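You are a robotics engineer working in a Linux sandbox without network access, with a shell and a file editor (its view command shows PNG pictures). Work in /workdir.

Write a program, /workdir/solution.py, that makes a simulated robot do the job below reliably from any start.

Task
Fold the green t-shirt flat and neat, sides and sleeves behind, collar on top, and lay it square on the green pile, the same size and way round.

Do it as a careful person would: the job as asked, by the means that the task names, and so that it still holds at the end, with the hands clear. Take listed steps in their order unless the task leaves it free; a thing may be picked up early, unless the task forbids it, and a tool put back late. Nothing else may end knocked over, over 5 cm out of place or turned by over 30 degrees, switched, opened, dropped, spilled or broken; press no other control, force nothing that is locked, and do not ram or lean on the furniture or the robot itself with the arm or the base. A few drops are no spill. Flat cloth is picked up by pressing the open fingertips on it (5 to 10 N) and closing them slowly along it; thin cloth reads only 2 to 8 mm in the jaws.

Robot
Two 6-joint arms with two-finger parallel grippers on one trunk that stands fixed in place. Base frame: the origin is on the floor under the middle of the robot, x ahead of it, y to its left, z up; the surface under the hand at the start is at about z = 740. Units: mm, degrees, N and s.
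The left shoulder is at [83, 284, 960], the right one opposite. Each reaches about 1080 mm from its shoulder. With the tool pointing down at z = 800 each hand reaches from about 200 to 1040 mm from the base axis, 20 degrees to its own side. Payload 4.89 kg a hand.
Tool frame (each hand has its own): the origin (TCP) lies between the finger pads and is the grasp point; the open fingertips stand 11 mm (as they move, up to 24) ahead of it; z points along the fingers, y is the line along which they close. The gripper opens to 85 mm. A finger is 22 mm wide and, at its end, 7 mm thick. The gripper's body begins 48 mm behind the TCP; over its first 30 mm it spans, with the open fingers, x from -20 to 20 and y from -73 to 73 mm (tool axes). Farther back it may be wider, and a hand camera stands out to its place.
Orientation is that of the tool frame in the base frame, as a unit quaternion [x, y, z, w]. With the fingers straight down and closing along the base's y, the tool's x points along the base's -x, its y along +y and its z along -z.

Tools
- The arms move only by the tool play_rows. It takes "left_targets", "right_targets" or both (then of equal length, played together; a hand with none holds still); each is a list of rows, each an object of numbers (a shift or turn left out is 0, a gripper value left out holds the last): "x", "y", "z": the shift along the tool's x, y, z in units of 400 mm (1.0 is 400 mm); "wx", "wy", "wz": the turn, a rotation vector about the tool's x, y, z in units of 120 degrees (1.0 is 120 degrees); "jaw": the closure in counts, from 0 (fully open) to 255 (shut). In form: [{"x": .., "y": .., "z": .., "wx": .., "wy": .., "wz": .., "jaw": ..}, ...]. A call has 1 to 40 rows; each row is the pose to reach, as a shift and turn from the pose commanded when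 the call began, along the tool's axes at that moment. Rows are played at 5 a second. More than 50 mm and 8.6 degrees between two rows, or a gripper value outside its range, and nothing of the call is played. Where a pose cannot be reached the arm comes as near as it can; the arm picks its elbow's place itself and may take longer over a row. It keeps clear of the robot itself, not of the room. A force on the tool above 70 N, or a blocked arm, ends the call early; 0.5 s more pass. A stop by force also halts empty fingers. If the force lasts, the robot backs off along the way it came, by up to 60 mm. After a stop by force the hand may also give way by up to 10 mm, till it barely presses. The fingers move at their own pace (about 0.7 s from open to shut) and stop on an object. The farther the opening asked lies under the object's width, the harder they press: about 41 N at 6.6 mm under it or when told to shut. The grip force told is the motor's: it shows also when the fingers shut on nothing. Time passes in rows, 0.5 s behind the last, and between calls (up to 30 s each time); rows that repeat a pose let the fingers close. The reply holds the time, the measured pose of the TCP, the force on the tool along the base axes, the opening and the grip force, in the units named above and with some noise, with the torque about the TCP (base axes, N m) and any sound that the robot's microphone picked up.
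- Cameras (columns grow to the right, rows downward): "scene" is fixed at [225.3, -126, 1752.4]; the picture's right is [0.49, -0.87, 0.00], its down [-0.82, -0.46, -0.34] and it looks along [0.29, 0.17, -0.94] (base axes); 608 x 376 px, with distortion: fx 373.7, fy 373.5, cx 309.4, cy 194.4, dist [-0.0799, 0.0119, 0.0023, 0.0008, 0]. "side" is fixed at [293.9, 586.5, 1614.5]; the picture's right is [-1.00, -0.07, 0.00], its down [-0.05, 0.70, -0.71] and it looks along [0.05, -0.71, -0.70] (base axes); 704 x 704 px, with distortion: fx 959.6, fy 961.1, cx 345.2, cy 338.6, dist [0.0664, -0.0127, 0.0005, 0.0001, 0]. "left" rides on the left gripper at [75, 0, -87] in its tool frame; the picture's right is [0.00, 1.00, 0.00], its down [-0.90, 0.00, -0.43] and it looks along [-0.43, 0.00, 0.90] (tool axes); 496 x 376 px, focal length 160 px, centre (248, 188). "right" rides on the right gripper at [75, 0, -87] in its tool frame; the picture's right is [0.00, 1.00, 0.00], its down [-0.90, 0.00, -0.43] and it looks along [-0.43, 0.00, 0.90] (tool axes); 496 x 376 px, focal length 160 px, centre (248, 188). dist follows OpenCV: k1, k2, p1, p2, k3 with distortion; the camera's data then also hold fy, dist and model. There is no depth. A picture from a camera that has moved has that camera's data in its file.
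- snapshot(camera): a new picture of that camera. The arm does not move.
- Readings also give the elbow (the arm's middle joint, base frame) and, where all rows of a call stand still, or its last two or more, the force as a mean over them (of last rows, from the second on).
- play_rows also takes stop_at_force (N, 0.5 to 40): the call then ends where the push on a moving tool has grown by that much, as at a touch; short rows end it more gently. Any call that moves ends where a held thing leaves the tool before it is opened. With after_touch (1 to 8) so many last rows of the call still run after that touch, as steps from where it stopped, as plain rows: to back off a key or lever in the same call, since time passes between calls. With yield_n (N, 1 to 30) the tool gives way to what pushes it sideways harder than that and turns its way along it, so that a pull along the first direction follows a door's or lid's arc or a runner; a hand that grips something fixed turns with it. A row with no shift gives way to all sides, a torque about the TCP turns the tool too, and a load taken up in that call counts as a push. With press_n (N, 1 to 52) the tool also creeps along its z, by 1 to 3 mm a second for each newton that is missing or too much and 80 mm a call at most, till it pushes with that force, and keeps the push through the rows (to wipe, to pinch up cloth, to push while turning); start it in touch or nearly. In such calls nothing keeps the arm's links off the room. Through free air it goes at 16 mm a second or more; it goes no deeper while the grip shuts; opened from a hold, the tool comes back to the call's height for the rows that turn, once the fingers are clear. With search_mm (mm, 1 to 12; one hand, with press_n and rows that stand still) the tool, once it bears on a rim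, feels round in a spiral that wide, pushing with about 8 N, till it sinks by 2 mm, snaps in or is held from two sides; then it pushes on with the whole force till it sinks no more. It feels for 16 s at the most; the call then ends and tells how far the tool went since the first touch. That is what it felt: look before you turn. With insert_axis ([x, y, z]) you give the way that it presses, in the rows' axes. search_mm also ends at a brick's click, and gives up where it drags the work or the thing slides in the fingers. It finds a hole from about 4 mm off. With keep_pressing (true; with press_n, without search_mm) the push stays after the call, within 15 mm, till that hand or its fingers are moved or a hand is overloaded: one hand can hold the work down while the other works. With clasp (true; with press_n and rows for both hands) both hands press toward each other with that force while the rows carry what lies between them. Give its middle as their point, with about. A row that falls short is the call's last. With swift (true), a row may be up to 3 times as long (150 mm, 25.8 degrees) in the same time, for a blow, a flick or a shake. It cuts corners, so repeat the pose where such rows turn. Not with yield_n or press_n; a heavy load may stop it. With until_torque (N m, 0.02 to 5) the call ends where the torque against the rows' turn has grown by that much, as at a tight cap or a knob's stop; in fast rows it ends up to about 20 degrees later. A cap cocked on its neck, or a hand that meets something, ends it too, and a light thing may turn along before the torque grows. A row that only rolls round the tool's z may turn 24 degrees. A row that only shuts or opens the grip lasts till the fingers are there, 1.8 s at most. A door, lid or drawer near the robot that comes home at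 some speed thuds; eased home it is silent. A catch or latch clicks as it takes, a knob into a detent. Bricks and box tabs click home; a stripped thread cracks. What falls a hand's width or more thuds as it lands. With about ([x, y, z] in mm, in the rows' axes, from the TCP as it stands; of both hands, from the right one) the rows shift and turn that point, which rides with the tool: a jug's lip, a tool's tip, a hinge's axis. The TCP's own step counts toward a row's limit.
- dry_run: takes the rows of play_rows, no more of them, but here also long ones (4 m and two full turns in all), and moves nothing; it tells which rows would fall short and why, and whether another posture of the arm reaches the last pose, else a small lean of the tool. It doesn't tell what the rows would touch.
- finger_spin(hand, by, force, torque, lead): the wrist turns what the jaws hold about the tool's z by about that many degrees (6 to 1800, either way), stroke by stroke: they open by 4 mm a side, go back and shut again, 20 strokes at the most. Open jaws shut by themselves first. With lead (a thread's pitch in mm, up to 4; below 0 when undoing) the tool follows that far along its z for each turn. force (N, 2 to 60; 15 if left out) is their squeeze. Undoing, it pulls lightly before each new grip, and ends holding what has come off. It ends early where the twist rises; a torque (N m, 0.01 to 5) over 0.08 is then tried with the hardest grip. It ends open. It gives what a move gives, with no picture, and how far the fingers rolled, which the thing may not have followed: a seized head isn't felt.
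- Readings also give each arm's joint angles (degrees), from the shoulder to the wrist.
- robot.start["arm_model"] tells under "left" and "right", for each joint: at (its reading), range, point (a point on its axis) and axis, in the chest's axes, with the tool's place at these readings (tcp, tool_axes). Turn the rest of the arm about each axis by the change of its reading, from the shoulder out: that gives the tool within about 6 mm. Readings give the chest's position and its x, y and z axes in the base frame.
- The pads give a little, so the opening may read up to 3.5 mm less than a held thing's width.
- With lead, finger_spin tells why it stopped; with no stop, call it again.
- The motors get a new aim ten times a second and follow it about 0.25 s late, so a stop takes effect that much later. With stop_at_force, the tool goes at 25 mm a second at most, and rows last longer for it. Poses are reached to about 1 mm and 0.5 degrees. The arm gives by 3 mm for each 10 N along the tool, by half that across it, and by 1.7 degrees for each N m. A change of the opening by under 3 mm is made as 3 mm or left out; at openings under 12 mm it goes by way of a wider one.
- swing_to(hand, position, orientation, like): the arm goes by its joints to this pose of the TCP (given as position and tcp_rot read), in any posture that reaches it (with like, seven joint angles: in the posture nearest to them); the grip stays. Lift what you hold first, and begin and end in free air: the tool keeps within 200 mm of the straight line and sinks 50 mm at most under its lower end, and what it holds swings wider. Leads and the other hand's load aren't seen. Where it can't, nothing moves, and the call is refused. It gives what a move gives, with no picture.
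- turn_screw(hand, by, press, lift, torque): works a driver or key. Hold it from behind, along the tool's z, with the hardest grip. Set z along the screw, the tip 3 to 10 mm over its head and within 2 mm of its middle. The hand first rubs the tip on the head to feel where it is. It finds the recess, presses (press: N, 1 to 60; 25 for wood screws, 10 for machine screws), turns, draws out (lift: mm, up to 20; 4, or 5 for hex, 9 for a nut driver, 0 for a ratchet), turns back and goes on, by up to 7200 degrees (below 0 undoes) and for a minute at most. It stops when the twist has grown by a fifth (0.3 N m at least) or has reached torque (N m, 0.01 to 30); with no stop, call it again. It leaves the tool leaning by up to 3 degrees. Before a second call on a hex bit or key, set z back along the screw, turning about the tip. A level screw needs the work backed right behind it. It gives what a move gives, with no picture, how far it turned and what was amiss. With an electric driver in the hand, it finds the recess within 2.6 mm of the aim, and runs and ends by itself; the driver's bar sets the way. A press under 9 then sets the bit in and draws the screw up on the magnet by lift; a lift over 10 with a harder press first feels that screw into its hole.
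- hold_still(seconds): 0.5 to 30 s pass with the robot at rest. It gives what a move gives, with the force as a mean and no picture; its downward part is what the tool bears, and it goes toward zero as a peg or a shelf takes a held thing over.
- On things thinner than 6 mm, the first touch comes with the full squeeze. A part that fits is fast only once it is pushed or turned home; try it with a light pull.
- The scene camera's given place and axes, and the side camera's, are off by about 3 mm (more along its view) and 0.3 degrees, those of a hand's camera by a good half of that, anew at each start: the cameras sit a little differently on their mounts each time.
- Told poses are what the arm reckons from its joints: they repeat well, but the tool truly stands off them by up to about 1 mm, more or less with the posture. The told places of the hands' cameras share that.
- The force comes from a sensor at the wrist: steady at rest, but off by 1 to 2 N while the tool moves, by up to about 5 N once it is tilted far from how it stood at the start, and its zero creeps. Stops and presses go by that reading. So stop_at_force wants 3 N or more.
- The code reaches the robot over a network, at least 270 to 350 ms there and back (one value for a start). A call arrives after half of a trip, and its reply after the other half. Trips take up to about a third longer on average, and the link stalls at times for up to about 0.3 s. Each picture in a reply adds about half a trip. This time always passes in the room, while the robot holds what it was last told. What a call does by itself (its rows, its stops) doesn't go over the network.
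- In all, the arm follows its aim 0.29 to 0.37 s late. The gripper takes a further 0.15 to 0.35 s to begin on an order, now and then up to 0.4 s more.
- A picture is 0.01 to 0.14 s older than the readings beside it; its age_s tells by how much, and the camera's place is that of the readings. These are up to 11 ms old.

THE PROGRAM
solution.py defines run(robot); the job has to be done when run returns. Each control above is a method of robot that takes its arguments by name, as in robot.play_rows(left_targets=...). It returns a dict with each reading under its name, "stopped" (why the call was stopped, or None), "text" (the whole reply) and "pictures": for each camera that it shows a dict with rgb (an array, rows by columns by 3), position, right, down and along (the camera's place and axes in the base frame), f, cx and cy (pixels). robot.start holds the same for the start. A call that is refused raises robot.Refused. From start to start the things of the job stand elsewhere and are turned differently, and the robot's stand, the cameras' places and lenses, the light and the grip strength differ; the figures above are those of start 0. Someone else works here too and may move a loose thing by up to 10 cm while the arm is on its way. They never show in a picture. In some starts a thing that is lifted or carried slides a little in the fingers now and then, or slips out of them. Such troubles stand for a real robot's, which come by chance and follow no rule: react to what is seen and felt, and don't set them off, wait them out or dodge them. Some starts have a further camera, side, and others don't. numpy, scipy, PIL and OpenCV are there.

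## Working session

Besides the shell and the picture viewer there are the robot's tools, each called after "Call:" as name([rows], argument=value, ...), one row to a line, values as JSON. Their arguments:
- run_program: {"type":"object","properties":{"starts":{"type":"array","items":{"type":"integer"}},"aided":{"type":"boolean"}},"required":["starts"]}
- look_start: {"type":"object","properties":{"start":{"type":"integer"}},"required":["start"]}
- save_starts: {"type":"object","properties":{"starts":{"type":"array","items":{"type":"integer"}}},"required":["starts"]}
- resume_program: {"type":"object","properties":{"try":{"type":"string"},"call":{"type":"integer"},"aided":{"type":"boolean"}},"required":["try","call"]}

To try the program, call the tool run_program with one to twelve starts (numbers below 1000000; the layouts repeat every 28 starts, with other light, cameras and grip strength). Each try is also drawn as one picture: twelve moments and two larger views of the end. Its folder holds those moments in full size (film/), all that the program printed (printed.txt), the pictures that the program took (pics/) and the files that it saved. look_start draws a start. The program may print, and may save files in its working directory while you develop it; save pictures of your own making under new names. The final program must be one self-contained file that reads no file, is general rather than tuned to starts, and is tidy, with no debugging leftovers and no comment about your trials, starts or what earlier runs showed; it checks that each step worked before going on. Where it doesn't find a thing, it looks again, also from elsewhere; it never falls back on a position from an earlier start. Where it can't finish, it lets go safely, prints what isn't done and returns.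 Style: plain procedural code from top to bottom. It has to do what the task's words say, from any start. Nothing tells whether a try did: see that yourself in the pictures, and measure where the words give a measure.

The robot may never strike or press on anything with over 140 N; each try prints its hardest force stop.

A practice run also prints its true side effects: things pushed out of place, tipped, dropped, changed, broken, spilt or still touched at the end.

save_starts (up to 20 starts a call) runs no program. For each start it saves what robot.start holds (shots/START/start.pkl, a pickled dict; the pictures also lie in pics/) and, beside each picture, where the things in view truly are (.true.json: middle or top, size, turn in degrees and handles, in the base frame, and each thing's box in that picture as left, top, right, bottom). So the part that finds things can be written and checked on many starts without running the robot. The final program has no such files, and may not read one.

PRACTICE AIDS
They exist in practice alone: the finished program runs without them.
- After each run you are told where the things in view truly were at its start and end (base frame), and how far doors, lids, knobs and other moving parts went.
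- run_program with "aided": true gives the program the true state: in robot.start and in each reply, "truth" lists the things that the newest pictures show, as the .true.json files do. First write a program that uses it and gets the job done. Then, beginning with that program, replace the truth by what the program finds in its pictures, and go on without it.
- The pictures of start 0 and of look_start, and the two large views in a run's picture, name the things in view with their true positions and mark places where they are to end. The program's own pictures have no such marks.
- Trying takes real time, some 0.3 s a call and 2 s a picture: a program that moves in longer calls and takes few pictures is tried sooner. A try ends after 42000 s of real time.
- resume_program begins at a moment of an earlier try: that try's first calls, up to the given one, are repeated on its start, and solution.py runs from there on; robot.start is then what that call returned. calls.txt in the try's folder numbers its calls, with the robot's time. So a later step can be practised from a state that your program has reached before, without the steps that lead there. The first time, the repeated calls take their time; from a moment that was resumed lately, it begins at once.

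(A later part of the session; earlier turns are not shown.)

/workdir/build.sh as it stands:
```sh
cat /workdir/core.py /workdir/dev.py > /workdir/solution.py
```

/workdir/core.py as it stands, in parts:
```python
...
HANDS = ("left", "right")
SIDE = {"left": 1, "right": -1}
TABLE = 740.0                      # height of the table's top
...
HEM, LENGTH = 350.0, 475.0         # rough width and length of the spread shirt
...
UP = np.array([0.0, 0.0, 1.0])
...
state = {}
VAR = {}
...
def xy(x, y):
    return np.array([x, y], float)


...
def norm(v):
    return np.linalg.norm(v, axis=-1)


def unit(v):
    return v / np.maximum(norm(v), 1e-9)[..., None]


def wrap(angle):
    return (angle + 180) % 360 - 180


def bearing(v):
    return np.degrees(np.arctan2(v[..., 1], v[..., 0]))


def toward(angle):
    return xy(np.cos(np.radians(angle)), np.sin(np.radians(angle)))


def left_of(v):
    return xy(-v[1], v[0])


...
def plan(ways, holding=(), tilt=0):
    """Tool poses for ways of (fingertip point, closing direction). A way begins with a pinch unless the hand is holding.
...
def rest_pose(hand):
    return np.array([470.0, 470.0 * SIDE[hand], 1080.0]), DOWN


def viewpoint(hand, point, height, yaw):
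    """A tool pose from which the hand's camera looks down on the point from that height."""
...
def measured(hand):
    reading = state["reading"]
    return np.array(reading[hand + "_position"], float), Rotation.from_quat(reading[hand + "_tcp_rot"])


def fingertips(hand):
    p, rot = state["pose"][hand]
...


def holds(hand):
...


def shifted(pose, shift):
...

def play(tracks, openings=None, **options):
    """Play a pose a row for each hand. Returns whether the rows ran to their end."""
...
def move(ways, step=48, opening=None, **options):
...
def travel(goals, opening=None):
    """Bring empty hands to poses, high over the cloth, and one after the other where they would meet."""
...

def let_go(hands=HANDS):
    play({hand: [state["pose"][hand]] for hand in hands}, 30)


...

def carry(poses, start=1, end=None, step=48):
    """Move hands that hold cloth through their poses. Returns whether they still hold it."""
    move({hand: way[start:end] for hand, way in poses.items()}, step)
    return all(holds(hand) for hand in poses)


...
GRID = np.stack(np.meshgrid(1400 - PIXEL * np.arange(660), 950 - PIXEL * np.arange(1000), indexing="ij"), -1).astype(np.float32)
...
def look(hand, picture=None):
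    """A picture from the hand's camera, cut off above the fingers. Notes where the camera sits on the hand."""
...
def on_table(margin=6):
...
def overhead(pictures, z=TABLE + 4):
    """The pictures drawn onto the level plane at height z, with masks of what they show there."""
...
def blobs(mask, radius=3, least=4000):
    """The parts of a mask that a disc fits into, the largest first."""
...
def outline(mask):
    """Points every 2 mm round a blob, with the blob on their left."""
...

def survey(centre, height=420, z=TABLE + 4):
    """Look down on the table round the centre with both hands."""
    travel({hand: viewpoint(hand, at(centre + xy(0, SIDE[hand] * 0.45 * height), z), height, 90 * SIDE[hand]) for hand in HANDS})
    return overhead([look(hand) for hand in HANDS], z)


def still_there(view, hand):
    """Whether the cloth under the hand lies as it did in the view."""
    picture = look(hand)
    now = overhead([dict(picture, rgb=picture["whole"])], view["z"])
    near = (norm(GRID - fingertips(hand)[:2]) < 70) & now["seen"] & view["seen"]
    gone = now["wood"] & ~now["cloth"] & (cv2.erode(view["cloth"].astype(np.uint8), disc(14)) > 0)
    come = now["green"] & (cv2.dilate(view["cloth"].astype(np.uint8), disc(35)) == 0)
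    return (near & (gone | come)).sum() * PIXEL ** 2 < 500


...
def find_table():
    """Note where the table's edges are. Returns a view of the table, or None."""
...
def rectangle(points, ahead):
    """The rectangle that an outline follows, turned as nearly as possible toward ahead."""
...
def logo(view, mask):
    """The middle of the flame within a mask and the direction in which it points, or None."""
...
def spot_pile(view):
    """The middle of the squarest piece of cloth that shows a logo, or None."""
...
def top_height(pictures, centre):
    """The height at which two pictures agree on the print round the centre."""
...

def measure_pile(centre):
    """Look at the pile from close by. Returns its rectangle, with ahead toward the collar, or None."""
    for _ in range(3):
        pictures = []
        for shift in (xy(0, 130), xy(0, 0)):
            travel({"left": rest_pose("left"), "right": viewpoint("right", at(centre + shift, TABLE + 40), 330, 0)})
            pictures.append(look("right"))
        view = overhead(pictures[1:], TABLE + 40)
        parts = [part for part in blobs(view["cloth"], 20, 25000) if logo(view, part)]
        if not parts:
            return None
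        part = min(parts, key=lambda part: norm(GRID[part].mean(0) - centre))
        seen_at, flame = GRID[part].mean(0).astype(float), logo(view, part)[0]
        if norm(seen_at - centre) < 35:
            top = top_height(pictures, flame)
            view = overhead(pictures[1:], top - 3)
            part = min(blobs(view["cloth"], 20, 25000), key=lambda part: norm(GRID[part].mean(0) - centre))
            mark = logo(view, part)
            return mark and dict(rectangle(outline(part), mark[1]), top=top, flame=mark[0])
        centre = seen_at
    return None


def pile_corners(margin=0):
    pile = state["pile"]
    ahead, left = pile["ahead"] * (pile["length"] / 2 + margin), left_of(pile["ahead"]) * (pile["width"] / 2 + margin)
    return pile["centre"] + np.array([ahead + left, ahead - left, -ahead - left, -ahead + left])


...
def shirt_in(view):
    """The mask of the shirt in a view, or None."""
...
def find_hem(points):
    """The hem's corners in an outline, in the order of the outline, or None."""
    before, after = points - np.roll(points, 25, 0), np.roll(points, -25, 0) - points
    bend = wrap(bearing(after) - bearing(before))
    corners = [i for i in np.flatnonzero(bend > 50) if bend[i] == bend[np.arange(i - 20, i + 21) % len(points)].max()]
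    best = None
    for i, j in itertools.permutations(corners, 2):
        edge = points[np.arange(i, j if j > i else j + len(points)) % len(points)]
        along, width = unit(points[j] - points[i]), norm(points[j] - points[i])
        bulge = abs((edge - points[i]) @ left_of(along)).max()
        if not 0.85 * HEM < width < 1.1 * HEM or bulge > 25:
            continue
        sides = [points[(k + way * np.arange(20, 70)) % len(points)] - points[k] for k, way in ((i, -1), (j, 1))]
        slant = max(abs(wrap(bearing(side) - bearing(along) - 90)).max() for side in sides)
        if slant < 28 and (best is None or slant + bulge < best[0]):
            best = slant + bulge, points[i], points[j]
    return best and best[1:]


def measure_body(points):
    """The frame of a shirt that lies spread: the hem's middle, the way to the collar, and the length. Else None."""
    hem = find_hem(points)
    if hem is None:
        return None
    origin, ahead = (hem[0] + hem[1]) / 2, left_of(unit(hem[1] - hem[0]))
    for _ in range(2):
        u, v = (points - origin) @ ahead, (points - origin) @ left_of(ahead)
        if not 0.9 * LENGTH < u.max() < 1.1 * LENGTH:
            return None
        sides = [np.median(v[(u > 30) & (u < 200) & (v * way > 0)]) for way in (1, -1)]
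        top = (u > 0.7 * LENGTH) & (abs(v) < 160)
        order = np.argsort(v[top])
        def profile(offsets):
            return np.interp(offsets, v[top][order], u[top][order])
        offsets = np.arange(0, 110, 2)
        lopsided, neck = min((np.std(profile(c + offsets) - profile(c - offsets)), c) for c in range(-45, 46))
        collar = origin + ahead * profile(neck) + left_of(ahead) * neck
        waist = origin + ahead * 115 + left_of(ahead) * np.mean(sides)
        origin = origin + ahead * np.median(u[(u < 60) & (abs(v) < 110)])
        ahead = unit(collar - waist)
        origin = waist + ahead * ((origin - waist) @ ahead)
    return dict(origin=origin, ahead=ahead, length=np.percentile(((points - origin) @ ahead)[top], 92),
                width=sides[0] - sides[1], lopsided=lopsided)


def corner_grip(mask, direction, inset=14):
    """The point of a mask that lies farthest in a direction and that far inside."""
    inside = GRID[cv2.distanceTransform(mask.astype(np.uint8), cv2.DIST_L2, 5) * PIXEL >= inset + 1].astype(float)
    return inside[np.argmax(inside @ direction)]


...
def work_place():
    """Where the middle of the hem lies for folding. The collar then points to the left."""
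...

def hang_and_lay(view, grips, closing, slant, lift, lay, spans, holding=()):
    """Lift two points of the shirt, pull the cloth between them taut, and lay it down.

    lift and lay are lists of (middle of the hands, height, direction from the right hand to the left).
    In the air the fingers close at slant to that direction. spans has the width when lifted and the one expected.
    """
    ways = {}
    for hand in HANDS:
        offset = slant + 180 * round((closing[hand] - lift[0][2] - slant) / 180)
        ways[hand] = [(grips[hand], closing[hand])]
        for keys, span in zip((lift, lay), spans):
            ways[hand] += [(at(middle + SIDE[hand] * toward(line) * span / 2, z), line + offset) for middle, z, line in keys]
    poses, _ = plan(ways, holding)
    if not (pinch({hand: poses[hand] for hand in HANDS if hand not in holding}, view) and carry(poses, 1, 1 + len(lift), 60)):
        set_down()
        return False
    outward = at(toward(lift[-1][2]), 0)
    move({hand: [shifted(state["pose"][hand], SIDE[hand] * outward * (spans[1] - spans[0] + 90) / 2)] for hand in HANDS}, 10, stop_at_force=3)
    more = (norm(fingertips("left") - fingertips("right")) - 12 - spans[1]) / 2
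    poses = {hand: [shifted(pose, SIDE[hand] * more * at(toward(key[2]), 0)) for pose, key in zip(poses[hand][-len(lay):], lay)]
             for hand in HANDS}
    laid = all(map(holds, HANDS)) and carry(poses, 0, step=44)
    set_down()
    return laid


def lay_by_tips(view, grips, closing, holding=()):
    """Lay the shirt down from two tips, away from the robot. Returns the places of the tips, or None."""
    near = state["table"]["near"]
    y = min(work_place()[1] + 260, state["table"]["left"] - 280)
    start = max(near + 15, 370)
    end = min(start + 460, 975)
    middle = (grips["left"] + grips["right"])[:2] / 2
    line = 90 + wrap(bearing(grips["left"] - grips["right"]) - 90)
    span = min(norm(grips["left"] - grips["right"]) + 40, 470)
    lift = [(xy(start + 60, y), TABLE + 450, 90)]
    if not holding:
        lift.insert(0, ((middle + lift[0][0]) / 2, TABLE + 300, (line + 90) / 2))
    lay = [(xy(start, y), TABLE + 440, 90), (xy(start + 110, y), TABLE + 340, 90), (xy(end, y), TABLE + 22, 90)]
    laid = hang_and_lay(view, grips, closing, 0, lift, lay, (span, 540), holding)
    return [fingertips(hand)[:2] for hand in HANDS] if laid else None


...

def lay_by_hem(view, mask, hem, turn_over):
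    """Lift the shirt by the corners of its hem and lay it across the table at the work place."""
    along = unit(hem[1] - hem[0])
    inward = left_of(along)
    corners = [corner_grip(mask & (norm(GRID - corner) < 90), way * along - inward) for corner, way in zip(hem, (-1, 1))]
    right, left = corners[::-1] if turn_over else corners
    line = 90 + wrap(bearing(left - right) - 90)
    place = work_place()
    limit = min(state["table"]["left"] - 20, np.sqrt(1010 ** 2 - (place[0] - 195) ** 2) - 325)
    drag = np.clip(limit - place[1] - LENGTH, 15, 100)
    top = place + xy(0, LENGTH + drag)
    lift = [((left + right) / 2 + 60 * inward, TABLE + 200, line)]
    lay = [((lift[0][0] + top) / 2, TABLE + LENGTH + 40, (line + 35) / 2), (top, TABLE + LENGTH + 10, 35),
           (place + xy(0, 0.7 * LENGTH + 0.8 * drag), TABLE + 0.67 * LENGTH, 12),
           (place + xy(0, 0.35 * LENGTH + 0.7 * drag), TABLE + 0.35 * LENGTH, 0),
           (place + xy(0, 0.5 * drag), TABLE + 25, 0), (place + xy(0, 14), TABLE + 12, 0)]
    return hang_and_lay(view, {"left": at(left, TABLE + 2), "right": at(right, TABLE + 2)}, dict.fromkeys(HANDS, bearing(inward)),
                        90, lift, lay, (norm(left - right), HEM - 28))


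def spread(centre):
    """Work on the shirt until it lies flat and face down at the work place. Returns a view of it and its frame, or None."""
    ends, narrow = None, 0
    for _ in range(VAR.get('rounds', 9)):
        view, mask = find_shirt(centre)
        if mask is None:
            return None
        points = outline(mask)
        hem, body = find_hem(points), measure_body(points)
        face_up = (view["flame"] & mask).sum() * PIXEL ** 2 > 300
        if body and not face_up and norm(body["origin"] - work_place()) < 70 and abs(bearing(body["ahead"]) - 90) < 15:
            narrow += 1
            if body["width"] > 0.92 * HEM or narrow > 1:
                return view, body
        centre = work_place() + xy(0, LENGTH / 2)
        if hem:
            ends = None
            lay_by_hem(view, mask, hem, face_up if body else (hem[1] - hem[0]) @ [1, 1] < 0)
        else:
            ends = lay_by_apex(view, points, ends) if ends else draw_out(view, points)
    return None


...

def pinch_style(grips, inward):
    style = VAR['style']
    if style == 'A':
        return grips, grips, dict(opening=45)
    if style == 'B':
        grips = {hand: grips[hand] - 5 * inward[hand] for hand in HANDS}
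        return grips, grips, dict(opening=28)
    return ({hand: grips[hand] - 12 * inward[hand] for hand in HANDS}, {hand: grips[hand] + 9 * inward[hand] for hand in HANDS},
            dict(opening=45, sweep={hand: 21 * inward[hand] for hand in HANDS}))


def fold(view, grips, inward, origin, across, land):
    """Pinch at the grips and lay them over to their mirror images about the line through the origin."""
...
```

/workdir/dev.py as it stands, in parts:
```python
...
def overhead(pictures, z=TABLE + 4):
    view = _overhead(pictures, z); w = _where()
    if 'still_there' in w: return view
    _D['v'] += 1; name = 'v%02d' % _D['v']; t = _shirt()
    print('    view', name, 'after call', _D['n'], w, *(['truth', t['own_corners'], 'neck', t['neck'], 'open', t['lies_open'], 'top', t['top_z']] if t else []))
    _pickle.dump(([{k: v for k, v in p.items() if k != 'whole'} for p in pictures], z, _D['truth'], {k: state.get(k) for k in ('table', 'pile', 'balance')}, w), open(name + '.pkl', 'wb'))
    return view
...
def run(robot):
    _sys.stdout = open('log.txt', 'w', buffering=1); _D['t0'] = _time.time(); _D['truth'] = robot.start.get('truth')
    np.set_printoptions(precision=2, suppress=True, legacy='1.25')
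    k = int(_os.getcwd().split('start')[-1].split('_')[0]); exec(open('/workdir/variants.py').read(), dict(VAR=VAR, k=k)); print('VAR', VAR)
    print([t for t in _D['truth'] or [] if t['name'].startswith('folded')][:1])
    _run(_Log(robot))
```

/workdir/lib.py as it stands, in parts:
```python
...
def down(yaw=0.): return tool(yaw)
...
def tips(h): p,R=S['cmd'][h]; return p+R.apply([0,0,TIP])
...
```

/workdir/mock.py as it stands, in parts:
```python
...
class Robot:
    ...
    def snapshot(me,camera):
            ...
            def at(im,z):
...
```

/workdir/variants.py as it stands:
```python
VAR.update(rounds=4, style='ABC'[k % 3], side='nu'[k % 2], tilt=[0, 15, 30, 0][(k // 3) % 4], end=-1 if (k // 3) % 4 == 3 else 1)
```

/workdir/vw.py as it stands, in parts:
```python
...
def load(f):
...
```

View /workdir/pics/c.png

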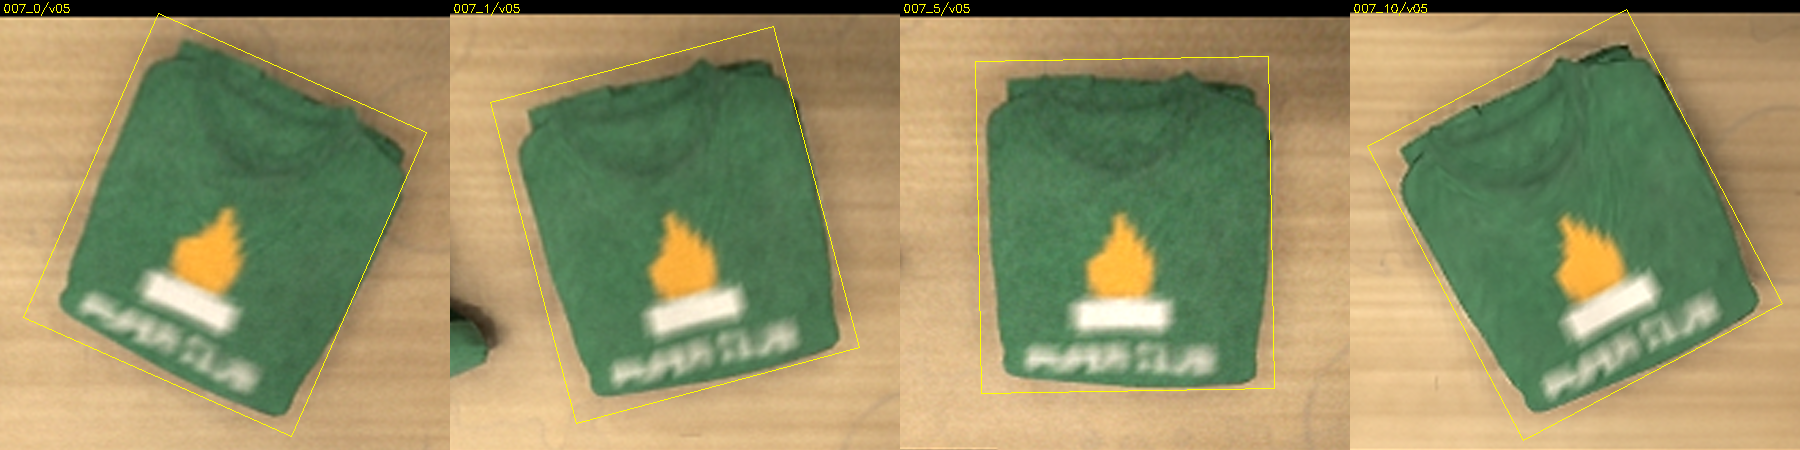

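```bash
cd /workdir && cp core.py core_007.py && python3 - <<'EOF'
import re
s=open('core.py').read()
def sub(a,b,new):
    global s
    i=s.index(a); j=s.index(b,i+1) if b else len(s); s=s[:i]+new+s[j:]
sub('def let_go(','def carry(','''def let_go(hands=HANDS, onward=None):
    """Open the fingers. Onward is the way in which the cloth was being laid: they then brush its edge flat."""
    play({hand: [state["pose"][hand]] for hand in hands}, 30 if onward is None else 20)
    if onward is not None:
        move({hand: [shifted(state["pose"][hand], at(28 * onward, 3)), shifted(state["pose"][hand], at(45 * onward, 20))]
              for hand in hands}, 15)


def set_down():
    """After a slip: lower what the hands still hold onto the table, and let go."""
    hands = [hand for hand in HANDS if holds(hand)]
    if hands:
        move({hand: [shifted(state["pose"][hand], min(0, TABLE + 110 - fingertips(hand)[2]) * UP)] for hand in hands})
    let_go()


def pinch(poses, view=None, inward=None, opening=45, force=7):
    """Press the open fingertips on the cloth and shut them, at the first pose of each hand.

    Given the way into the cloth, only the outer fingers move: they push its edge against the inner ones.
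    """
    sweep = np.zeros(3) if inward is None else at(inward, 0) * (opening / 2 - 1.5)
    if not travel({hand: shifted(way[0], 55 * UP - sweep) for hand, way in poses.items()}, opening):
        return False
    if view is not None and not still_there(view, next(iter(poses))):
        return False
    move({hand: [shifted(way[0], -sweep)] for hand, way in poses.items()}, 25)
    if inward is None:
        play({hand: [state["pose"][hand]] for hand in poses}, 0, press_n=force)
    else:
        shut = np.array([0.25, 0.5, 0.75, 1, 1, 1, 1])
        play({hand: [shifted(state["pose"][hand], sweep * t) for t in np.r_[0, shut[:-1]]] for hand in poses},
             opening * (1 - shut), press_n=force)
    if all(holds(hand) for hand in poses):
        return True
    let_go(poses)
    return False


''')
sub('def survey(','def still_there(','''def survey(centre, height=420, z=TABLE + 4, narrow=False):
    """Look down on the table round the centre with both hands."""
    apart, yaw = (110, 0) if narrow else (0.45 * height, 90)
    travel({hand: viewpoint(hand, at(centre + xy(0, SIDE[hand] * apart), z), height, yaw * SIDE[hand]) for hand in HANDS})
    return overhead([look(hand) for hand in HANDS], z)


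''')
sub('def measure_pile(','def pile_corners(','''def look_at_pile(centre):
    """Two pictures from the right hand, the second from straight above the centre."""
    pictures = []
    for shift in (xy(0, 170), xy(0, 0)):
        travel({"left": rest_pose("left"), "right": viewpoint("right", at(centre + shift, TABLE + 40), 350, 0)})
        pictures.append(look("right"))
    return pictures


def measure_pile(centre):
    """Look at the pile from close by. Returns its rectangle, with ahead toward the collar, or None."""
    for _ in range(3):
        pictures = look_at_pile(centre)
        view = overhead(pictures[1:], TABLE + 40)
        parts = [part for part in blobs(view["cloth"], 20, 25000) if logo(view, part)]
        if not parts:
            return None
        part = min(parts, key=lambda part: norm(GRID[part].mean(0) - centre))
        seen_at, flame = GRID[part].mean(0).astype(float), logo(view, part)[0]
        if norm(seen_at - centre) < 35:
            top = top_height(pictures, flame)
            view = overhead(pictures[1:], top - 10)
            part = min(blobs(view["cloth"], 20, 25000), key=lambda part: norm(GRID[part].mean(0) - centre))
            mark = logo(view, part)
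            return mark and dict(rectangle(outline(part), mark[1]), top=top + 4, flame=mark[0])
        centre = seen_at
    return None


''')
s=s.replace('''        if not 0.85 * HEM < width < 1.1 * HEM or bulge > 25:''','''        if not 0.75 * HEM < width < 1.1 * HEM or bulge > 25:''')
s=s.replace('''        if slant < 28 and (best is None or slant + bulge < best[0]):
            best = slant + bulge, points[i], points[j]''','''        flaw = slant + bulge + abs(width - HEM) / 5
        if slant < 28 and (best is None or flaw < best[0]):
            best = flaw, points[i], points[j]''')
sub('def measure_body(','def corner_grip(','''def measure_body(points):
    """The frame of a shirt that lies spread: the hem's middle, the way to the collar, and its measures. Else None."""
    hem = find_hem(points)
    if hem is None:
        return None
    origin, ahead = (hem[0] + hem[1]) / 2, left_of(unit(hem[1] - hem[0]))
    for _ in range(3):
        u, v = (points - origin) @ ahead, (points - origin) @ left_of(ahead)
        if not 0.9 * LENGTH < u.max() < 1.1 * LENGTH:
            return None
        sides = [np.median(v[(u > 60) & (u < 220) & (v * way > 0)]) for way in (1, -1)]
        collar = [points[np.argmax(np.where(abs(v * way - 60) < 45, u, 0))] for way in (1, -1)]
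        waist = origin + ahead * 140 + left_of(ahead) * np.mean(sides)
        origin = origin + ahead * np.median(u[(u < 60) & (abs(v) < 110)])
        ahead = unit(np.mean(collar, 0) - waist)
        origin = waist + ahead * ((origin - waist) @ ahead)
    if not 85 < norm(collar[0] - collar[1]) < 130:
        return None
    return dict(origin=origin, ahead=ahead, length=(np.mean(collar, 0) - origin) @ ahead, width=sides[0] - sides[1])


''')
sub('def hang_and_lay(','def lay_by_tips(','''def hang_and_lay(view, grips, closing, lift, lay, spans, holding=(), inward=None):
    """Lift two points of the shirt, pull the cloth between them taut, and lay it down.

    lift and lay are lists of (middle of the hands, height, direction from the right hand to the left).
    spans has the width when lifted and the one expected. Inward is given when the hands take an edge, not tips.
    """
    ways, slant = {}, 0 if inward is None else 90
    for hand in HANDS:
        offset = slant + 180 * round((closing[hand] - lift[0][2] - slant) / 180)
        ways[hand] = [(grips[hand], closing[hand])]
        for keys, span in zip((lift, lay), spans):
            ways[hand] += [(at(middle + SIDE[hand] * toward(line) * span / 2, z), line + offset) for middle, z, line in keys]
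    poses, _ = plan(ways, holding)
    if not (pinch({hand: poses[hand] for hand in HANDS if hand not in holding}, view, inward) and carry(poses, 1, 1 + len(lift), 60)):
        set_down()
        return False
    outward = at(toward(lift[-1][2]), 0)
    move({hand: [shifted(state["pose"][hand], SIDE[hand] * outward * (spans[1] - spans[0] + 90) / 2)] for hand in HANDS}, 10, stop_at_force=3)
    more = (norm(fingertips("left") - fingertips("right")) - 12 - spans[1]) / 2
    poses = {hand: [shifted(pose, SIDE[hand] * more * at(toward(key[2]), 0)) for pose, key in zip(poses[hand][-len(lay):], lay)]
             for hand in HANDS}
    if inward is not None:
        carry(poses, 0, 2, step=44)
        state["robot"].snapshot(camera="scene")
    if not (all(map(holds, HANDS)) and carry(poses, 0 if inward is None else 2, step=44)):
        set_down()
        return False
    let_go(onward=None if inward is None or not VAR['wipe'] else unit(lay[-1][0] - lay[-2][0]))
    return True


''')
s=s.replace("hang_and_lay(view, grips, closing, 0, lift, lay, (span, 540), holding)","hang_and_lay(view, grips, closing, lift, lay, (span, 540), holding)")
sub('def lay_by_hem(','def spread(','''def lay_by_hem(view, mask, hem, turn_over):
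    """Lift the shirt by the corners of its hem and lay it across the table at the work place."""
    along = unit(hem[1] - hem[0])
    inward = left_of(along)
    corners = [corner_grip(mask & (norm(GRID - corner) < 90), way * along - inward) + VAR['deep'] * inward for corner, way in zip(hem, (-1, 1))]
    right, left = corners[::-1] if turn_over else corners
    line = 90 + wrap(bearing(left - right) - 90)
    place = work_place()
    limit = min(state["table"]["left"] - 20, np.sqrt(1010 ** 2 - (place[0] - 195) ** 2) - 340)
    drag = np.clip(limit - place[1] - LENGTH, 15, 100)
    top = place + xy(0, LENGTH + drag)
    lift = [((left + right) / 2 + 60 * inward, TABLE + 200, line)]
    skew, side = VAR['skew'], VAR['sway']
    lay = [((lift[0][0] + top) / 2, TABLE + LENGTH + 40, (line + skew) / 2), (top - xy(side, 0), TABLE + LENGTH + 10, skew),
           (top - xy(side / 2, 110), TABLE + 400, skew), (top - xy(-side / 2, 310), TABLE + 250, skew / 2),
           (top - xy(-side / 4, 435), TABLE + 100, 0), (place + xy(0, 14 + drag / 3), TABLE + 25, 0), (place + xy(0, 14), TABLE + 12, 0)]
    return hang_and_lay(view, {"left": at(left, TABLE + 2), "right": at(right, TABLE + 2)}, dict.fromkeys(HANDS, bearing(inward)),
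                        lift, lay, (norm(left - right), HEM - 28), inward=inward)


''')
s=s.replace('''            if body["width"] > 0.92 * HEM or narrow > 1:''','''            if body["width"] > 0.92 * HEM and VAR['lays'] == 1 or narrow > 1:''')
sub('def pinch_style(',None,'''def fold(view, corners, inward, reaches, land):
    """Pinch an edge at two corners and lay it over inward, about a crease that lies that far from each corner."""
    ways = {}
    for hand, corner in corners.items():
        grip, reach = corner + VAR['deep'] * inward, reaches[hand] - VAR['deep']
        ways[hand] = [(at(grip + inward * reach * (1 - np.cos(a)), TABLE + 2 + 0.8 * reach * np.sin(a) + land * a / np.pi), bearing(inward))
                      for a in np.radians(np.arange(0, 181, 30))]
    poses, _ = plan(ways)
    if not (pinch(poses, view, inward) and carry(poses, step=35)):
        set_down()
        return False
    let_go(onward=inward if VAR['wipe'] else None)
    return True


def fold_side(view, body, way):
    """Fold one side and its sleeve onto the back, a little narrower at the hem."""
    mask, ahead, out = shirt_in(view), body["ahead"], way * left_of(body["ahead"])
    u = (GRID - body["origin"]) @ ahead
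    corners = {"left": corner_grip(mask & (u > 0.5 * LENGTH) & on_table(0), out + 0.35 * ahead), "right": corner_grip(mask, out - ahead)}
    half = {"left": state["pile"]["width"] / 2, "right": state["pile"]["width"] / 2 - 8}
    return fold(view, corners, -out, {hand: (corners[hand] - body["origin"]) @ out - half[hand] for hand in HANDS}, 14)


def fold_hem(view, body):
    """Fold the lower half onto the back of the upper one."""
    mask, ahead = shirt_in(view), body["ahead"]
    corners = {hand: corner_grip(mask, -SIDE[hand] * left_of(ahead) - ahead) for hand in HANDS}
    crease = body["origin"] + ahead * (body["length"] - state["pile"]["length"] - 12)
    return fold(view, corners, ahead, {hand: (crease - corners[hand]) @ ahead for hand in HANDS}, 28)


def put_on_pile(view, body):
    """Lift the folded shirt by its fold and lay it on the pile, face up."""
    mask, pile = shirt_in(view), state["pile"]
    packet = rectangle(outline(mask), body["ahead"])
    ahead, length, top = packet["ahead"], pile["length"] + 10, pile["top"]
    print('packet', packet)
    corners = {hand: corner_grip(mask, -ahead - SIDE[hand] * left_of(ahead), 16) for hand in HANDS}
    line, goal = bearing(ahead) - 90, bearing(pile["ahead"]) + 90
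    middle = packet["centre"] + ahead * ((np.mean(list(corners.values()), 0) - packet["centre"]) @ ahead + VAR['bite'])
    final = pile["centre"] - pile["ahead"] * (length / 2 - 2 - 16 - VAR['bite'])
    start, end = middle + 150 * ahead, final + pile["ahead"] * (length - 10)
    keys = [(middle + 60 * ahead, TABLE + 130, line)]
    keys += [(start + (end - start) * t, top + length + 15, line + (goal - line) * t) for t in np.linspace(0, 1, 5)]
    keys += [(final + pile["ahead"] * u, top + z, goal) for u, z in ((length - 30, length - 25), (0.5 * length, 0.6 * length), (35, 60), (0, 20))]
    ways = {}
    for hand in HANDS:
        v = abs((corners[hand] - middle) @ left_of(ahead))
        ways[hand] = [(at(corners[hand] + VAR['bite'] * ahead, TABLE + 4), line + 90)]
        ways[hand] += [(at(c + SIDE[hand] * v * toward(a), z), a + 90) for c, z, a in keys]
    poses, _ = plan(ways)
    done = pinch(poses, view, ahead, 50, 9) and carry(poses, 1, 7, 45)
    state["robot"].snapshot(camera="scene")
    if not (done and carry(poses, 7, step=30)):
        set_down()
        return False
    let_go()
    return True


def run(robot):
    state.update(robot=robot, reading=robot.start, camera={}, balance={})
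    state["pose"] = {hand: measured(hand) for hand in HANDS}
    view = find_table()
    state["pile"] = measure_pile(spot_pile(view))
    print(state["table"], state["pile"])
    result = spread(GRID[shirt_in(view)].mean(0).astype(float))
    if not result:
        return
    view, body = result
    print(body)
    centre = body["origin"] + body["ahead"] * LENGTH / 2
    for way in (-1, 1):
        for _ in range(2):
            done = fold_side(view, body, way)
            view = survey(centre, 350, TABLE + 8, way > 0 and done)
            if done:
                break
            VAR['deep'] = 9
    for _ in range(2):
        done = fold_hem(view, body)
        view = survey(body["origin"] + body["ahead"] * 340, 330, TABLE + 14, True)
        if done:
            break
        VAR['deep'] = 9
    put_on_pile(view, body)
    overhead(look_at_pile(state["pile"]["centre"]), state["pile"]["top"] + 12)
''')
open('core.py','w').write(s)
d=open('dev.py').read()
d=d.replace("if 'still_there' in w: return view","if 'still_there' in w: return view")
open('dev.py','w').write(d)
open('variants.py','w').write('''i = k % 28 % 12
skew, sway = [(0, 0), (15, 0), (0, 100)][i % 3]
VAR.update(rounds=6, skew=skew, sway=sway, wipe=i % 2, deep=[9, 3][i // 6], lays=1 + (i // 3) % 2 * (i % 3 < 2), bite=[11, 6][(i // 2) % 2])
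''')
EOF
sh build.sh; cat > t8.py <<'EOF'
from vw import *
np.set_printoptions(precision=0,suppress=True)
for f in sorted(glob.glob('runs/007*/v*.pkl')):
    if 'find_shirt' not in pickle.load(open(f,'rb'))[4]: continue
    view,truth,where,_=load(f); P=outline(shirt_in(view)); t=[x for x in truth if x['name']=='green t-shirt'][0]; C=np.array(t['own_corners'])[:,:2]
    h=find_hem(P); b=measure_body(P)
    if h: print(f[5:],'w %.0f'%norm(h[0]-h[1]),'err',np.array([norm(C[:2]-p).min() for p in h]), b and ('len %.0f w %.0f neck v %.0f'%(b['length'],b['width'],(np.array(t['neck'][:2])-b['origin'])@left_of(b['ahead']))))
EOF
python3 t8.py; for k in 0 5; do python3 mock.py $k; tail -3 /tmp/m_start$k/log.txt; grep "plan cost" /tmp/m_start$k/log.txt | tr '\n' ' '; done
```

```text
007_start0/v08.pkl w 319 err [5. 9.] None
007_start0/v09.pkl w 318 err [21.  5.] len 478 w 331 neck v 2
007_start1/v08.pkl w 314 err [10.  3.] None
007_start1/v09.pkl w 328 err [16. 24.] len 479 w 350 neck v 2
007_start11/v08.pkl w 331 err [7. 6.] None
007_start11/v09.pkl w 356 err [13. 11.] len 459 w 346 neck v 8
007_start2/v09.pkl w 345 err [ 9. 10.] None
007_start2/v10.pkl w 343 err [9. 5.] len 472 w 349 neck v 3
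007_start3/v08.pkl w 326 err [3. 3.] None
007_start3/v09.pkl w 349 err [19. 15.] len 460 w 344 neck v 3
007_start4/v08.pkl w 321 err [5. 4.] None
007_start4/v09.pkl w 356 err [16. 15.] len 453 w 347 neck v 1
007_start5/v08.pkl w 332 err [6. 3.] None
007_start5/v09.pkl w 352 err [19. 10.] len 451 w 347 neck v 3
007_start6/v09.pkl w 271 err [62. 33.] None
007_start7/v08.pkl w 325 err [ 5. 10.] None
007_start7/v09.pkl w 354 err [27. 16.] len 448 w 351 neck v 3
007_start8/v08.pkl w 330 err [6. 3.] None
007_start8/v09.pkl w 358 err [21. 10.] None
007_start9/v09.pkl w 293 err [ 3. 44.] len 446 w 338 neck v 3
#81 [16s] look_at_pile/travel t=145.4 l [470.0, 470.0, 1080.0] F[0, 0, 0] o30.0 r [558.6, -196.0, 1039.9] F[0, 0, 0] o30.0 gap 392
#83 [16s] look_at_pile/travel t=147.2 l [470.0, 470.0, 1080.0] F[0, 0, 0] o30.0 r [558.6, -365.9, 1039.9] F[0, 0, 0] o30.0 gap 404
    view v13 after call 84  truth [[345.0, 7.0, 746.0], [384.0, 44.0, 742.0], [404.0, -22.0, 741.0], [445.0, 153.0, 747.0]] neck [454.0, 38.0, 742.0] open 0.2 top 820.0
    plan cost 8      plan cost 3      plan cost 18      plan cost 2      plan cost 2      plan cost 12      plan cost 28  #85 [14s] look_at_pile/travel t=148.4 l [470.0, 470.0, 1080.0] F[0, 0, 0] o30.0 r [805.7, -121.6, 1039.5] F[0, 0, 0] o30.0 gap 436
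#87 [14s] look_at_pile/travel t=150.2 l [470.0, 470.0, 1080.0] F[0, 0, 0] o30.0 r [805.7, -291.5, 1039.5] F[0, 0, 0] o30.0 gap 478
    view v13 after call 88  truth [[648.0, 9.0, 746.0], [679.0, 53.0, 742.0], [711.0, -8.0, 741.0], [718.0, 172.0, 747.0]] neck [749.0, 61.0, 742.0] open 0.2 top 820.0
    plan cost 15      plan cost 4      plan cost 52      plan cost 15      plan cost 2      plan cost 21      plan cost 47  
```

```bash
cd /workdir && cat > t9.py <<'EOF'
from vw import *
np.set_printoptions(precision=0,suppress=True,linewidth=200)
for f in ['runs/007_start8/v09.pkl','runs/007_start2/v09.pkl','runs/007_start4/v09.pkl','runs/007_start7/v09.pkl']:
    view,truth,where,_=load(f); points=outline(shirt_in(view)); hem=find_hem(points)
    origin, ahead = (hem[0] + hem[1]) / 2, left_of(unit(hem[1] - hem[0]))
    for _ in range(3):
        u, v = (points - origin) @ ahead, (points - origin) @ left_of(ahead)
        sides = [np.median(v[(u > 60) & (u < 220) & (v * way > 0)]) for way in (1, -1)]
        collar = [points[np.argmax(np.where(abs(v * way - 60) < 45, u, 0))] for way in (1, -1)]
        waist = origin + ahead * 140 + left_of(ahead) * np.mean(sides)
        origin = origin + ahead * np.median(u[(u < 60) & (abs(v) < 110)])
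        ahead = unit(np.mean(collar, 0) - waist)
        origin = waist + ahead * ((origin - waist) @ ahead)
        print(f,u.max(),norm(collar[0]-collar[1]),collar)
EOF
python3 t9.py
```

```text
runs/007_start8/v09.pkl 443.01689340861066 83.00586671174537 [array([518., 389.]), array([601., 391.])]
runs/007_start8/v09.pkl 454.21819049653993 83.01116579509996 [array([520., 389.]), array([603., 391.])]
runs/007_start8/v09.pkl 455.1179399164485 83.01116579509996 [array([520., 389.]), array([603., 391.])]
runs/007_start2/v09.pkl 450.4696883337859 47.869587514514954 [array([660., 419.]), array([705., 437.])]
runs/007_start2/v09.pkl 466.26036199107654 41.98396836242255 [array([666., 421.]), array([705., 437.])]
runs/007_start2/v09.pkl 466.66005672105933 38.0921340256843 [array([670., 422.]), array([705., 437.])]
runs/007_start4/v09.pkl 441.4428935306198 91.01845252919543 [array([625., 271.]), array([716., 270.])]
runs/007_start4/v09.pkl 455.5334934939838 91.01845252919543 [array([625., 271.]), array([716., 270.])]
runs/007_start4/v09.pkl 456.1828938767295 91.01845252919543 [array([625., 271.]), array([716., 270.])]
runs/007_start7/v09.pkl 441.6145264129415 92.66218441957797 [array([561., 266.]), array([653., 265.])]
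runs/007_start7/v09.pkl 449.46886326056017 92.66218441957797 [array([561., 266.]), array([653., 265.])]
runs/007_start7/v09.pkl 450.07587660514815 92.66218441957797 [array([561., 266.]), array([653., 265.])]
```

```bash
cd /workdir && sed -i 's/if not 85 < norm(collar/if not 72 < norm(collar/' core.py && sh build.sh
```

```text
(no output)
```

Call:
run_program(starts=[12,13,14,15,16,17,18,19,20,21,22,23], aided=true)

```text
start 12: the program ran to its end; ended at 240 s after 110 calls; force stops 0; side effects: none; picture: runs/008_start12/film.png
truly, at the start (base frame, mm): green t-shirt middle [747.0, 117.0, 766.0], its own corners (two of the hem, then the upper outer ends) [[695.0, 86.0, 746.0], [715.0, 136.0, 742.0], [761.0, 85.0, 741.0], [725.0, 261.0, 747.0]], the middle of its top edge [781.0, 160.0, 742.0], 20% lying open; folded green t-shirt middle [698.0, -286.0, 771.0], turned -109.0 degrees; folded green t-shirt middle [694.0, -292.0, 750.0], turned -111.0 degrees
truly, at the end (base frame, mm): green t-shirt middle [835.0, 183.0, 748.0], its own corners (two of the hem, then the upper outer ends) [[871.0, -21.0, 742.0], [830.0, 63.0, 771.0], [973.0, 412.0, 765.0], [618.0, 92.0, 744.0]], the middle of its top edge [756.0, 316.0, 742.0], 64% lying open; folded green t-shirt middle [698.0, -286.0, 771.0], turned -109.0 degrees; folded green t-shirt middle [694.0, -292.0, 750.0], turned -111.0 degrees

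start 13: the program ran to its end; ended at 210 s after 92 calls; force stops 0; side effects: none; picture: runs/008_start13/film.png
truly, at the start (base frame, mm): green t-shirt middle [720.0, 30.0, 766.0], its own corners (two of the hem, then the upper outer ends) [[661.0, 21.0, 746.0], [698.0, 60.0, 742.0], [721.0, -5.0, 741.0], [755.0, 172.0, 747.0]], the middle of its top edge [768.0, 57.0, 742.0], 20% lying open; folded green t-shirt middle [777.0, -309.0, 771.0], turned -107.0 degrees; folded green t-shirt middle [773.0, -316.0, 750.0], turned -110.0 degrees
truly, at the end (base frame, mm): green t-shirt middle [769.0, -331.0, 784.0], its own corners (two of the hem, then the upper outer ends) [[911.0, -235.0, 777.0], [779.0, -460.0, 747.0], [827.0, -358.0, 786.0], [867.0, -220.0, 752.0]], the middle of its top edge [892.0, -390.0, 764.0], 37% lying open; folded green t-shirt middle [777.0, -309.0, 771.0], turned -107.0 degrees; folded green t-shirt middle [773.0, -316.0, 750.0], turned -110.0 degrees

start 14: the program ran to its end; ended at 197 s after 84 calls; force stops 0; side effects: none; picture: runs/008_start14/film.png
truly, at the start (base frame, mm): green t-shirt middle [590.0, 167.0, 766.0], its own corners (two of the hem, then the upper outer ends) [[548.0, 126.0, 746.0], [555.0, 179.0, 742.0], [612.0, 140.0, 741.0], [536.0, 303.0, 747.0]], the middle of its top edge [614.0, 217.0, 742.0], 20% lying open; folded green t-shirt middle [641.0, -230.0, 771.0], turned -72.0 degrees; folded green t-shirt middle [643.0, -232.0, 750.0], turned -74.0 degrees
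truly, at the end (base frame, mm): green t-shirt middle [639.0, -236.0, 792.0], its own corners (two of the hem, then the upper outer ends) [[704.0, -139.0, 793.0], [763.0, -337.0, 753.0], [686.0, -239.0, 798.0], [687.0, -180.0, 787.0]], the middle of its top edge [768.0, -204.0, 773.0], 32% lying open; folded green t-shirt middle [641.0, -230.0, 771.0], turned -72.0 degrees; folded green t-shirt middle [643.0, -232.0, 750.0], turned -74.0 degrees

start 15: the program ran to its end; ended at 256 s after 104 calls; force stops 0; side effects: none; picture: runs/008_start15/film.png
truly, at the start (base frame, mm): green t-shirt middle [472.0, 232.0, 766.0], its own corners (two of the hem, then the upper outer ends) [[414.0, 217.0, 746.0], [446.0, 260.0, 742.0], [477.0, 198.0, 741.0], [490.0, 377.0, 747.0]], the middle of its top edge [517.0, 265.0, 742.0], 20% lying open; folded green t-shirt middle [500.0, -120.0, 771.0], turned -75.0 degrees; folded green t-shirt middle [503.0, -122.0, 750.0], turned -77.0 degrees
truly, at the end (base frame, mm): green t-shirt middle [547.0, 313.0, 747.0], its own corners (two of the hem, then the upper outer ends) [[731.0, 77.0, 742.0], [397.0, 77.0, 745.0], [301.0, 449.0, 748.0], [742.0, 427.0, 741.0]], the middle of its top edge [536.0, 396.0, 742.0], 80% lying open; folded green t-shirt middle [500.0, -120.0, 771.0], turned -75.0 degrees; folded green t-shirt middle [503.0, -122.0, 750.0], turned -77.0 degrees

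start 16: the program ran to its end; ended at 223 s after 96 calls; force stops 0; side effects: club tee is still touched; picture: runs/008_start16/film.png
truly, at the start (base frame, mm): green t-shirt middle [406.0, -13.0, 766.0], its own corners (two of the hem, then the upper outer ends) [[354.0, -43.0, 746.0], [374.0, 7.0, 742.0], [420.0, -45.0, 741.0], [385.0, 131.0, 747.0]], the middle of its top edge [440.0, 30.0, 742.0], 21% lying open; folded green t-shirt middle [565.0, -277.0, 771.0], turned -59.0 degrees; folded green t-shirt middle [568.0, -285.0, 750.0], turned -61.0 degrees
truly, at the end (base frame, mm): green t-shirt middle [737.0, 205.0, 747.0], its own corners (two of the hem, then the upper outer ends) [[487.0, 352.0, 742.0], [552.0, 13.0, 745.0], [780.0, -17.0, 749.0], [832.0, 458.0, 760.0]], the middle of its top edge [754.0, 216.0, 746.0], 69% lying open; folded green t-shirt middle [565.0, -277.0, 771.0], turned -59.0 degrees; folded green t-shirt middle [568.0, -285.0, 750.0], turned -61.0 degrees

start 17: the program ran to its end; ended at 208 s after 90 calls; force stops 0; side effects: none; picture: runs/008_start17/film.png
truly, at the start (base frame, mm): green t-shirt middle [443.0, -71.0, 766.0], its own corners (two of the hem, then the upper outer ends) [[384.0, -78.0, 746.0], [422.0, -40.0, 742.0], [444.0, -106.0, 741.0], [482.0, 70.0, 747.0]], the middle of its top edge [492.0, -45.0, 742.0], 20% lying open; folded green t-shirt middle [416.0, -391.0, 771.0], turned -68.0 degrees; folded green t-shirt middle [418.0, -396.0, 750.0], turned -70.0 degrees
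truly, at the end (base frame, mm): green t-shirt middle [387.0, -404.0, 791.0], its own corners (two of the hem, then the upper outer ends) [[466.0, -328.0, 790.0], [543.0, -465.0, 759.0], [451.0, -406.0, 803.0], [321.0, -281.0, 741.0]], the middle of its top edge [504.0, -372.0, 783.0], 31% lying open; folded green t-shirt middle [416.0, -391.0, 771.0], turned -68.0 degrees; folded green t-shirt middle [418.0, -396.0, 750.0], turned -70.0 degrees

start 18: the program ran to its end; ended at 193 s after 84 calls; force stops 0; side effects: none; picture: runs/008_start18/film.png
truly, at the start (base frame, mm): green t-shirt middle [427.0, 59.0, 766.0], its own corners (two of the hem, then the upper outer ends) [[385.0, 15.0, 746.0], [391.0, 69.0, 742.0], [449.0, 32.0, 741.0], [366.0, 192.0, 747.0]], the middle of its top edge [448.0, 110.0, 742.0], 20% lying open; folded green t-shirt middle [485.0, -265.0, 771.0], turned -82.0 degrees; folded green t-shirt middle [487.0, -267.0, 750.0], turned -84.0 degrees
truly, at the end (base frame, mm): green t-shirt middle [483.0, -269.0, 792.0], its own corners (two of the hem, then the upper outer ends) [[561.0, -149.0, 783.0], [563.0, -377.0, 742.0], [532.0, -263.0, 787.0], [554.0, -243.0, 800.0]], the middle of its top edge [608.0, -259.0, 779.0], 32% lying open; folded green t-shirt middle [484.0, -265.0, 771.0], turned -82.0 degrees; folded green t-shirt middle [487.0, -267.0, 750.0], turned -84.0 degrees

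start 19: the program ran to its end; ended at 253 s after 109 calls; force stops 0; side effects: club tee is still touched; picture: runs/008_start19/film.png
truly, at the start (base frame, mm): green t-shirt middle [517.0, 11.0, 766.0], its own corners (two of the hem, then the upper outer ends) [[459.0, -5.0, 746.0], [491.0, 39.0, 742.0], [522.0, -23.0, 741.0], [533.0, 157.0, 747.0]], the middle of its top edge [561.0, 45.0, 742.0], 20% lying open; folded green t-shirt middle [433.0, -369.0, 771.0], turned -72.0 degrees; folded green t-shirt middle [436.0, -370.0, 750.0], turned -74.0 degrees
truly, at the end (base frame, mm): green t-shirt middle [733.0, 105.0, 746.0], its own corners (two of the hem, then the upper outer ends) [[821.0, 360.0, 744.0], [679.0, 146.0, 742.0], [860.0, -153.0, 749.0], [520.0, 229.0, 744.0]], the middle of its top edge [608.0, -38.0, 742.0], 66% lying open; folded green t-shirt middle [433.0, -369.0, 771.0], turned -72.0 degrees; folded green t-shirt middle [436.0, -370.0, 750.0], turned -74.0 degrees

start 20: the program ran to its end; ended at 227 s after 94 calls; force stops 0; side effects: club tee is still touched; picture: runs/008_start20/film.png
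truly, at the start (base frame, mm): green t-shirt middle [667.0, 26.0, 766.0], its own corners (two of the hem, then the upper outer ends) [[615.0, -3.0, 746.0], [635.0, 47.0, 742.0], [680.0, -6.0, 741.0], [648.0, 171.0, 747.0]], the middle of its top edge [702.0, 69.0, 742.0], 20% lying open; folded green t-shirt middle [644.0, -474.0, 771.0], turned -65.0 degrees; folded green t-shirt middle [646.0, -481.0, 750.0], turned -67.0 degrees
truly, at the end (base frame, mm): green t-shirt middle [855.0, 80.0, 749.0], its own corners (two of the hem, then the upper outer ends) [[833.0, -180.0, 742.0], [828.0, -116.0, 741.0], [805.0, 207.0, 741.0], [670.0, 102.0, 750.0]], the middle of its top edge [877.0, 274.0, 755.0], 48% lying open; folded green t-shirt middle [644.0, -474.0, 771.0], turned -65.0 degrees; folded green t-shirt middle [646.0, -481.0, 750.0], turned -67.0 degrees

start 21: the program ran to its end; ended at 221 s after 95 calls; force stops 0; side effects: club tee is still touched; picture: runs/008_start21/film.png
truly, at the start (base frame, mm): green t-shirt middle [451.0, -32.0, 766.0], its own corners (two of the hem, then the upper outer ends) [[391.0, -35.0, 746.0], [432.0, 0.0, 742.0], [448.0, -67.0, 741.0], [500.0, 105.0, 747.0]], the middle of its top edge [501.0, -10.0, 742.0], 20% lying open; folded green t-shirt middle [457.0, -385.0, 771.0], turned -98.0 degrees; folded green t-shirt middle [453.0, -399.0, 750.0], turned -101.0 degrees
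truly, at the end (base frame, mm): green t-shirt middle [704.0, 87.0, 748.0], its own corners (two of the hem, then the upper outer ends) [[761.0, 295.0, 742.0], [740.0, 213.0, 742.0], [839.0, -95.0, 765.0], [463.0, 150.0, 747.0]], the middle of its top edge [622.0, -76.0, 743.0], 67% lying open; folded green t-shirt middle [457.0, -385.0, 771.0], turned -98.0 degrees; folded green t-shirt middle [453.0, -399.0, 750.0], turned -101.0 degrees

start 22: the program ran to its end; ended at 239 s after 99 calls; force stops 0; side effects: none; picture: runs/008_start22/film.png
truly, at the start (base frame, mm): green t-shirt middle [507.0, 17.0, 766.0], its own corners (two of the hem, then the upper outer ends) [[455.0, -11.0, 746.0], [477.0, 38.0, 742.0], [521.0, -15.0, 741.0], [492.0, 163.0, 747.0]], the middle of its top edge [544.0, 59.0, 742.0], 21% lying open; folded green t-shirt middle [603.0, -454.0, 771.0], turned -111.0 degrees; folded green t-shirt middle [599.0, -458.0, 750.0], turned -114.0 degrees
truly, at the end (base frame, mm): green t-shirt middle [603.0, -458.0, 795.0], its own corners (two of the hem, then the upper outer ends) [[704.0, -466.0, 792.0], [658.0, -592.0, 772.0], [595.0, -536.0, 802.0], [700.0, -417.0, 811.0]], the middle of its top edge [712.0, -509.0, 780.0], 30% lying open; folded green t-shirt middle [603.0, -454.0, 771.0], turned -111.0 degrees; folded green t-shirt middle [599.0, -458.0, 750.0], turned -114.0 degrees

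start 23: the program ran to its end; ended at 235 s after 101 calls; force stops 0; side effects: club tee is still touched; picture: runs/008_start23/film.png
truly, at the start (base frame, mm): green t-shirt middle [535.0, -173.0, 766.0], its own corners (two of the hem, then the upper outer ends) [[480.0, -197.0, 746.0], [506.0, -150.0, 742.0], [545.0, -206.0, 741.0], [531.0, -27.0, 747.0]], the middle of its top edge [574.0, -134.0, 742.0], 21% lying open; folded green t-shirt middle [582.0, -604.0, 771.0], turned -71.0 degrees; folded green t-shirt middle [584.0, -606.0, 750.0], turned -73.0 degrees
truly, at the end (base frame, mm): green t-shirt middle [752.0, 101.0, 752.0], its own corners (two of the hem, then the upper outer ends) [[516.0, -24.0, 745.0], [599.0, 208.0, 742.0], [778.0, 207.0, 764.0], [833.0, -131.0, 753.0]], the middle of its top edge [814.0, 137.0, 756.0], 53% lying open
```

```bash
cd /workdir; python3 vw.py a 7 380 250 008_start12:7: 008_start15:7: 008_start16:7: 008_start19:7: 008_start20:7: 008_start21:7: 008_start23:7:; python3 vw.py b 7 320 250 008_start13:7: 008_start14:7: 008_start17:7: 008_start18:7: 008_start22:7:; for k in 12 13 14 15 16 17 18 19 20 21 22 23; do echo $k $(head -1 runs/008_start$k/log.txt | tr -d "'") $(grep -oE "^#[0-9]+ \[[0-9]+s\] (draw_out/carry|lay_by_apex|lay_by_hem)[a-z_/]*" runs/008_start$k/log.txt | grep -E "let_go|draw_out" | awk '{print $3}' | sed 's/lay_by_tips.//; s/hang_and_lay.//; s/.let_go//;s/lay_by_//' | uniq -c | tr -s ' \n' ' '); done
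```

```text
12 VAR {rounds: 6, skew: 0, sway: 0, wipe: 0, deep: 9, lays: 1, bite: 11} 2 draw_out/carry 2 hem 4 draw_out/carry 1 apex
13 VAR {rounds: 6, skew: 15, sway: 0, wipe: 1, deep: 9, lays: 1, bite: 11} 2 draw_out/carry 2 hem
14 VAR {rounds: 6, skew: 0, sway: 100, wipe: 0, deep: 9, lays: 1, bite: 6} 2 draw_out/carry 1 hem
15 VAR {rounds: 6, skew: 0, sway: 0, wipe: 1, deep: 9, lays: 2, bite: 6} 2 draw_out/carry 10 hem
16 VAR {rounds: 6, skew: 15, sway: 0, wipe: 0, deep: 9, lays: 2, bite: 11} 2 draw_out/carry 2 hem 2 draw_out/carry 2 apex
17 VAR {rounds: 6, skew: 0, sway: 100, wipe: 1, deep: 9, lays: 1, bite: 11} 2 draw_out/carry 2 hem
18 VAR {rounds: 6, skew: 0, sway: 0, wipe: 0, deep: 3, lays: 1, bite: 6} 2 draw_out/carry 1 hem
19 VAR {rounds: 6, skew: 15, sway: 0, wipe: 1, deep: 3, lays: 1, bite: 6} 2 draw_out/carry 2 hem 2 draw_out/carry 2 hem 2 draw_out/carry 1 apex
20 VAR {rounds: 6, skew: 0, sway: 100, wipe: 0, deep: 3, lays: 1, bite: 11} 2 draw_out/carry 3 apex 1 hem 2 draw_out/carry
21 VAR {rounds: 6, skew: 0, sway: 0, wipe: 1, deep: 3, lays: 2, bite: 11} 2 draw_out/carry 2 apex 2 hem 2 draw_out/carry 1 apex
22 VAR {rounds: 6, skew: 15, sway: 0, wipe: 0, deep: 3, lays: 2, bite: 6} 2 draw_out/carry 1 hem 1 hem/set_down
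23 VAR {rounds: 6, skew: 0, sway: 100, wipe: 1, deep: 3, lays: 1, bite: 6} 2 draw_out/carry 2 hem 6 draw_out/carry 1 apex
```

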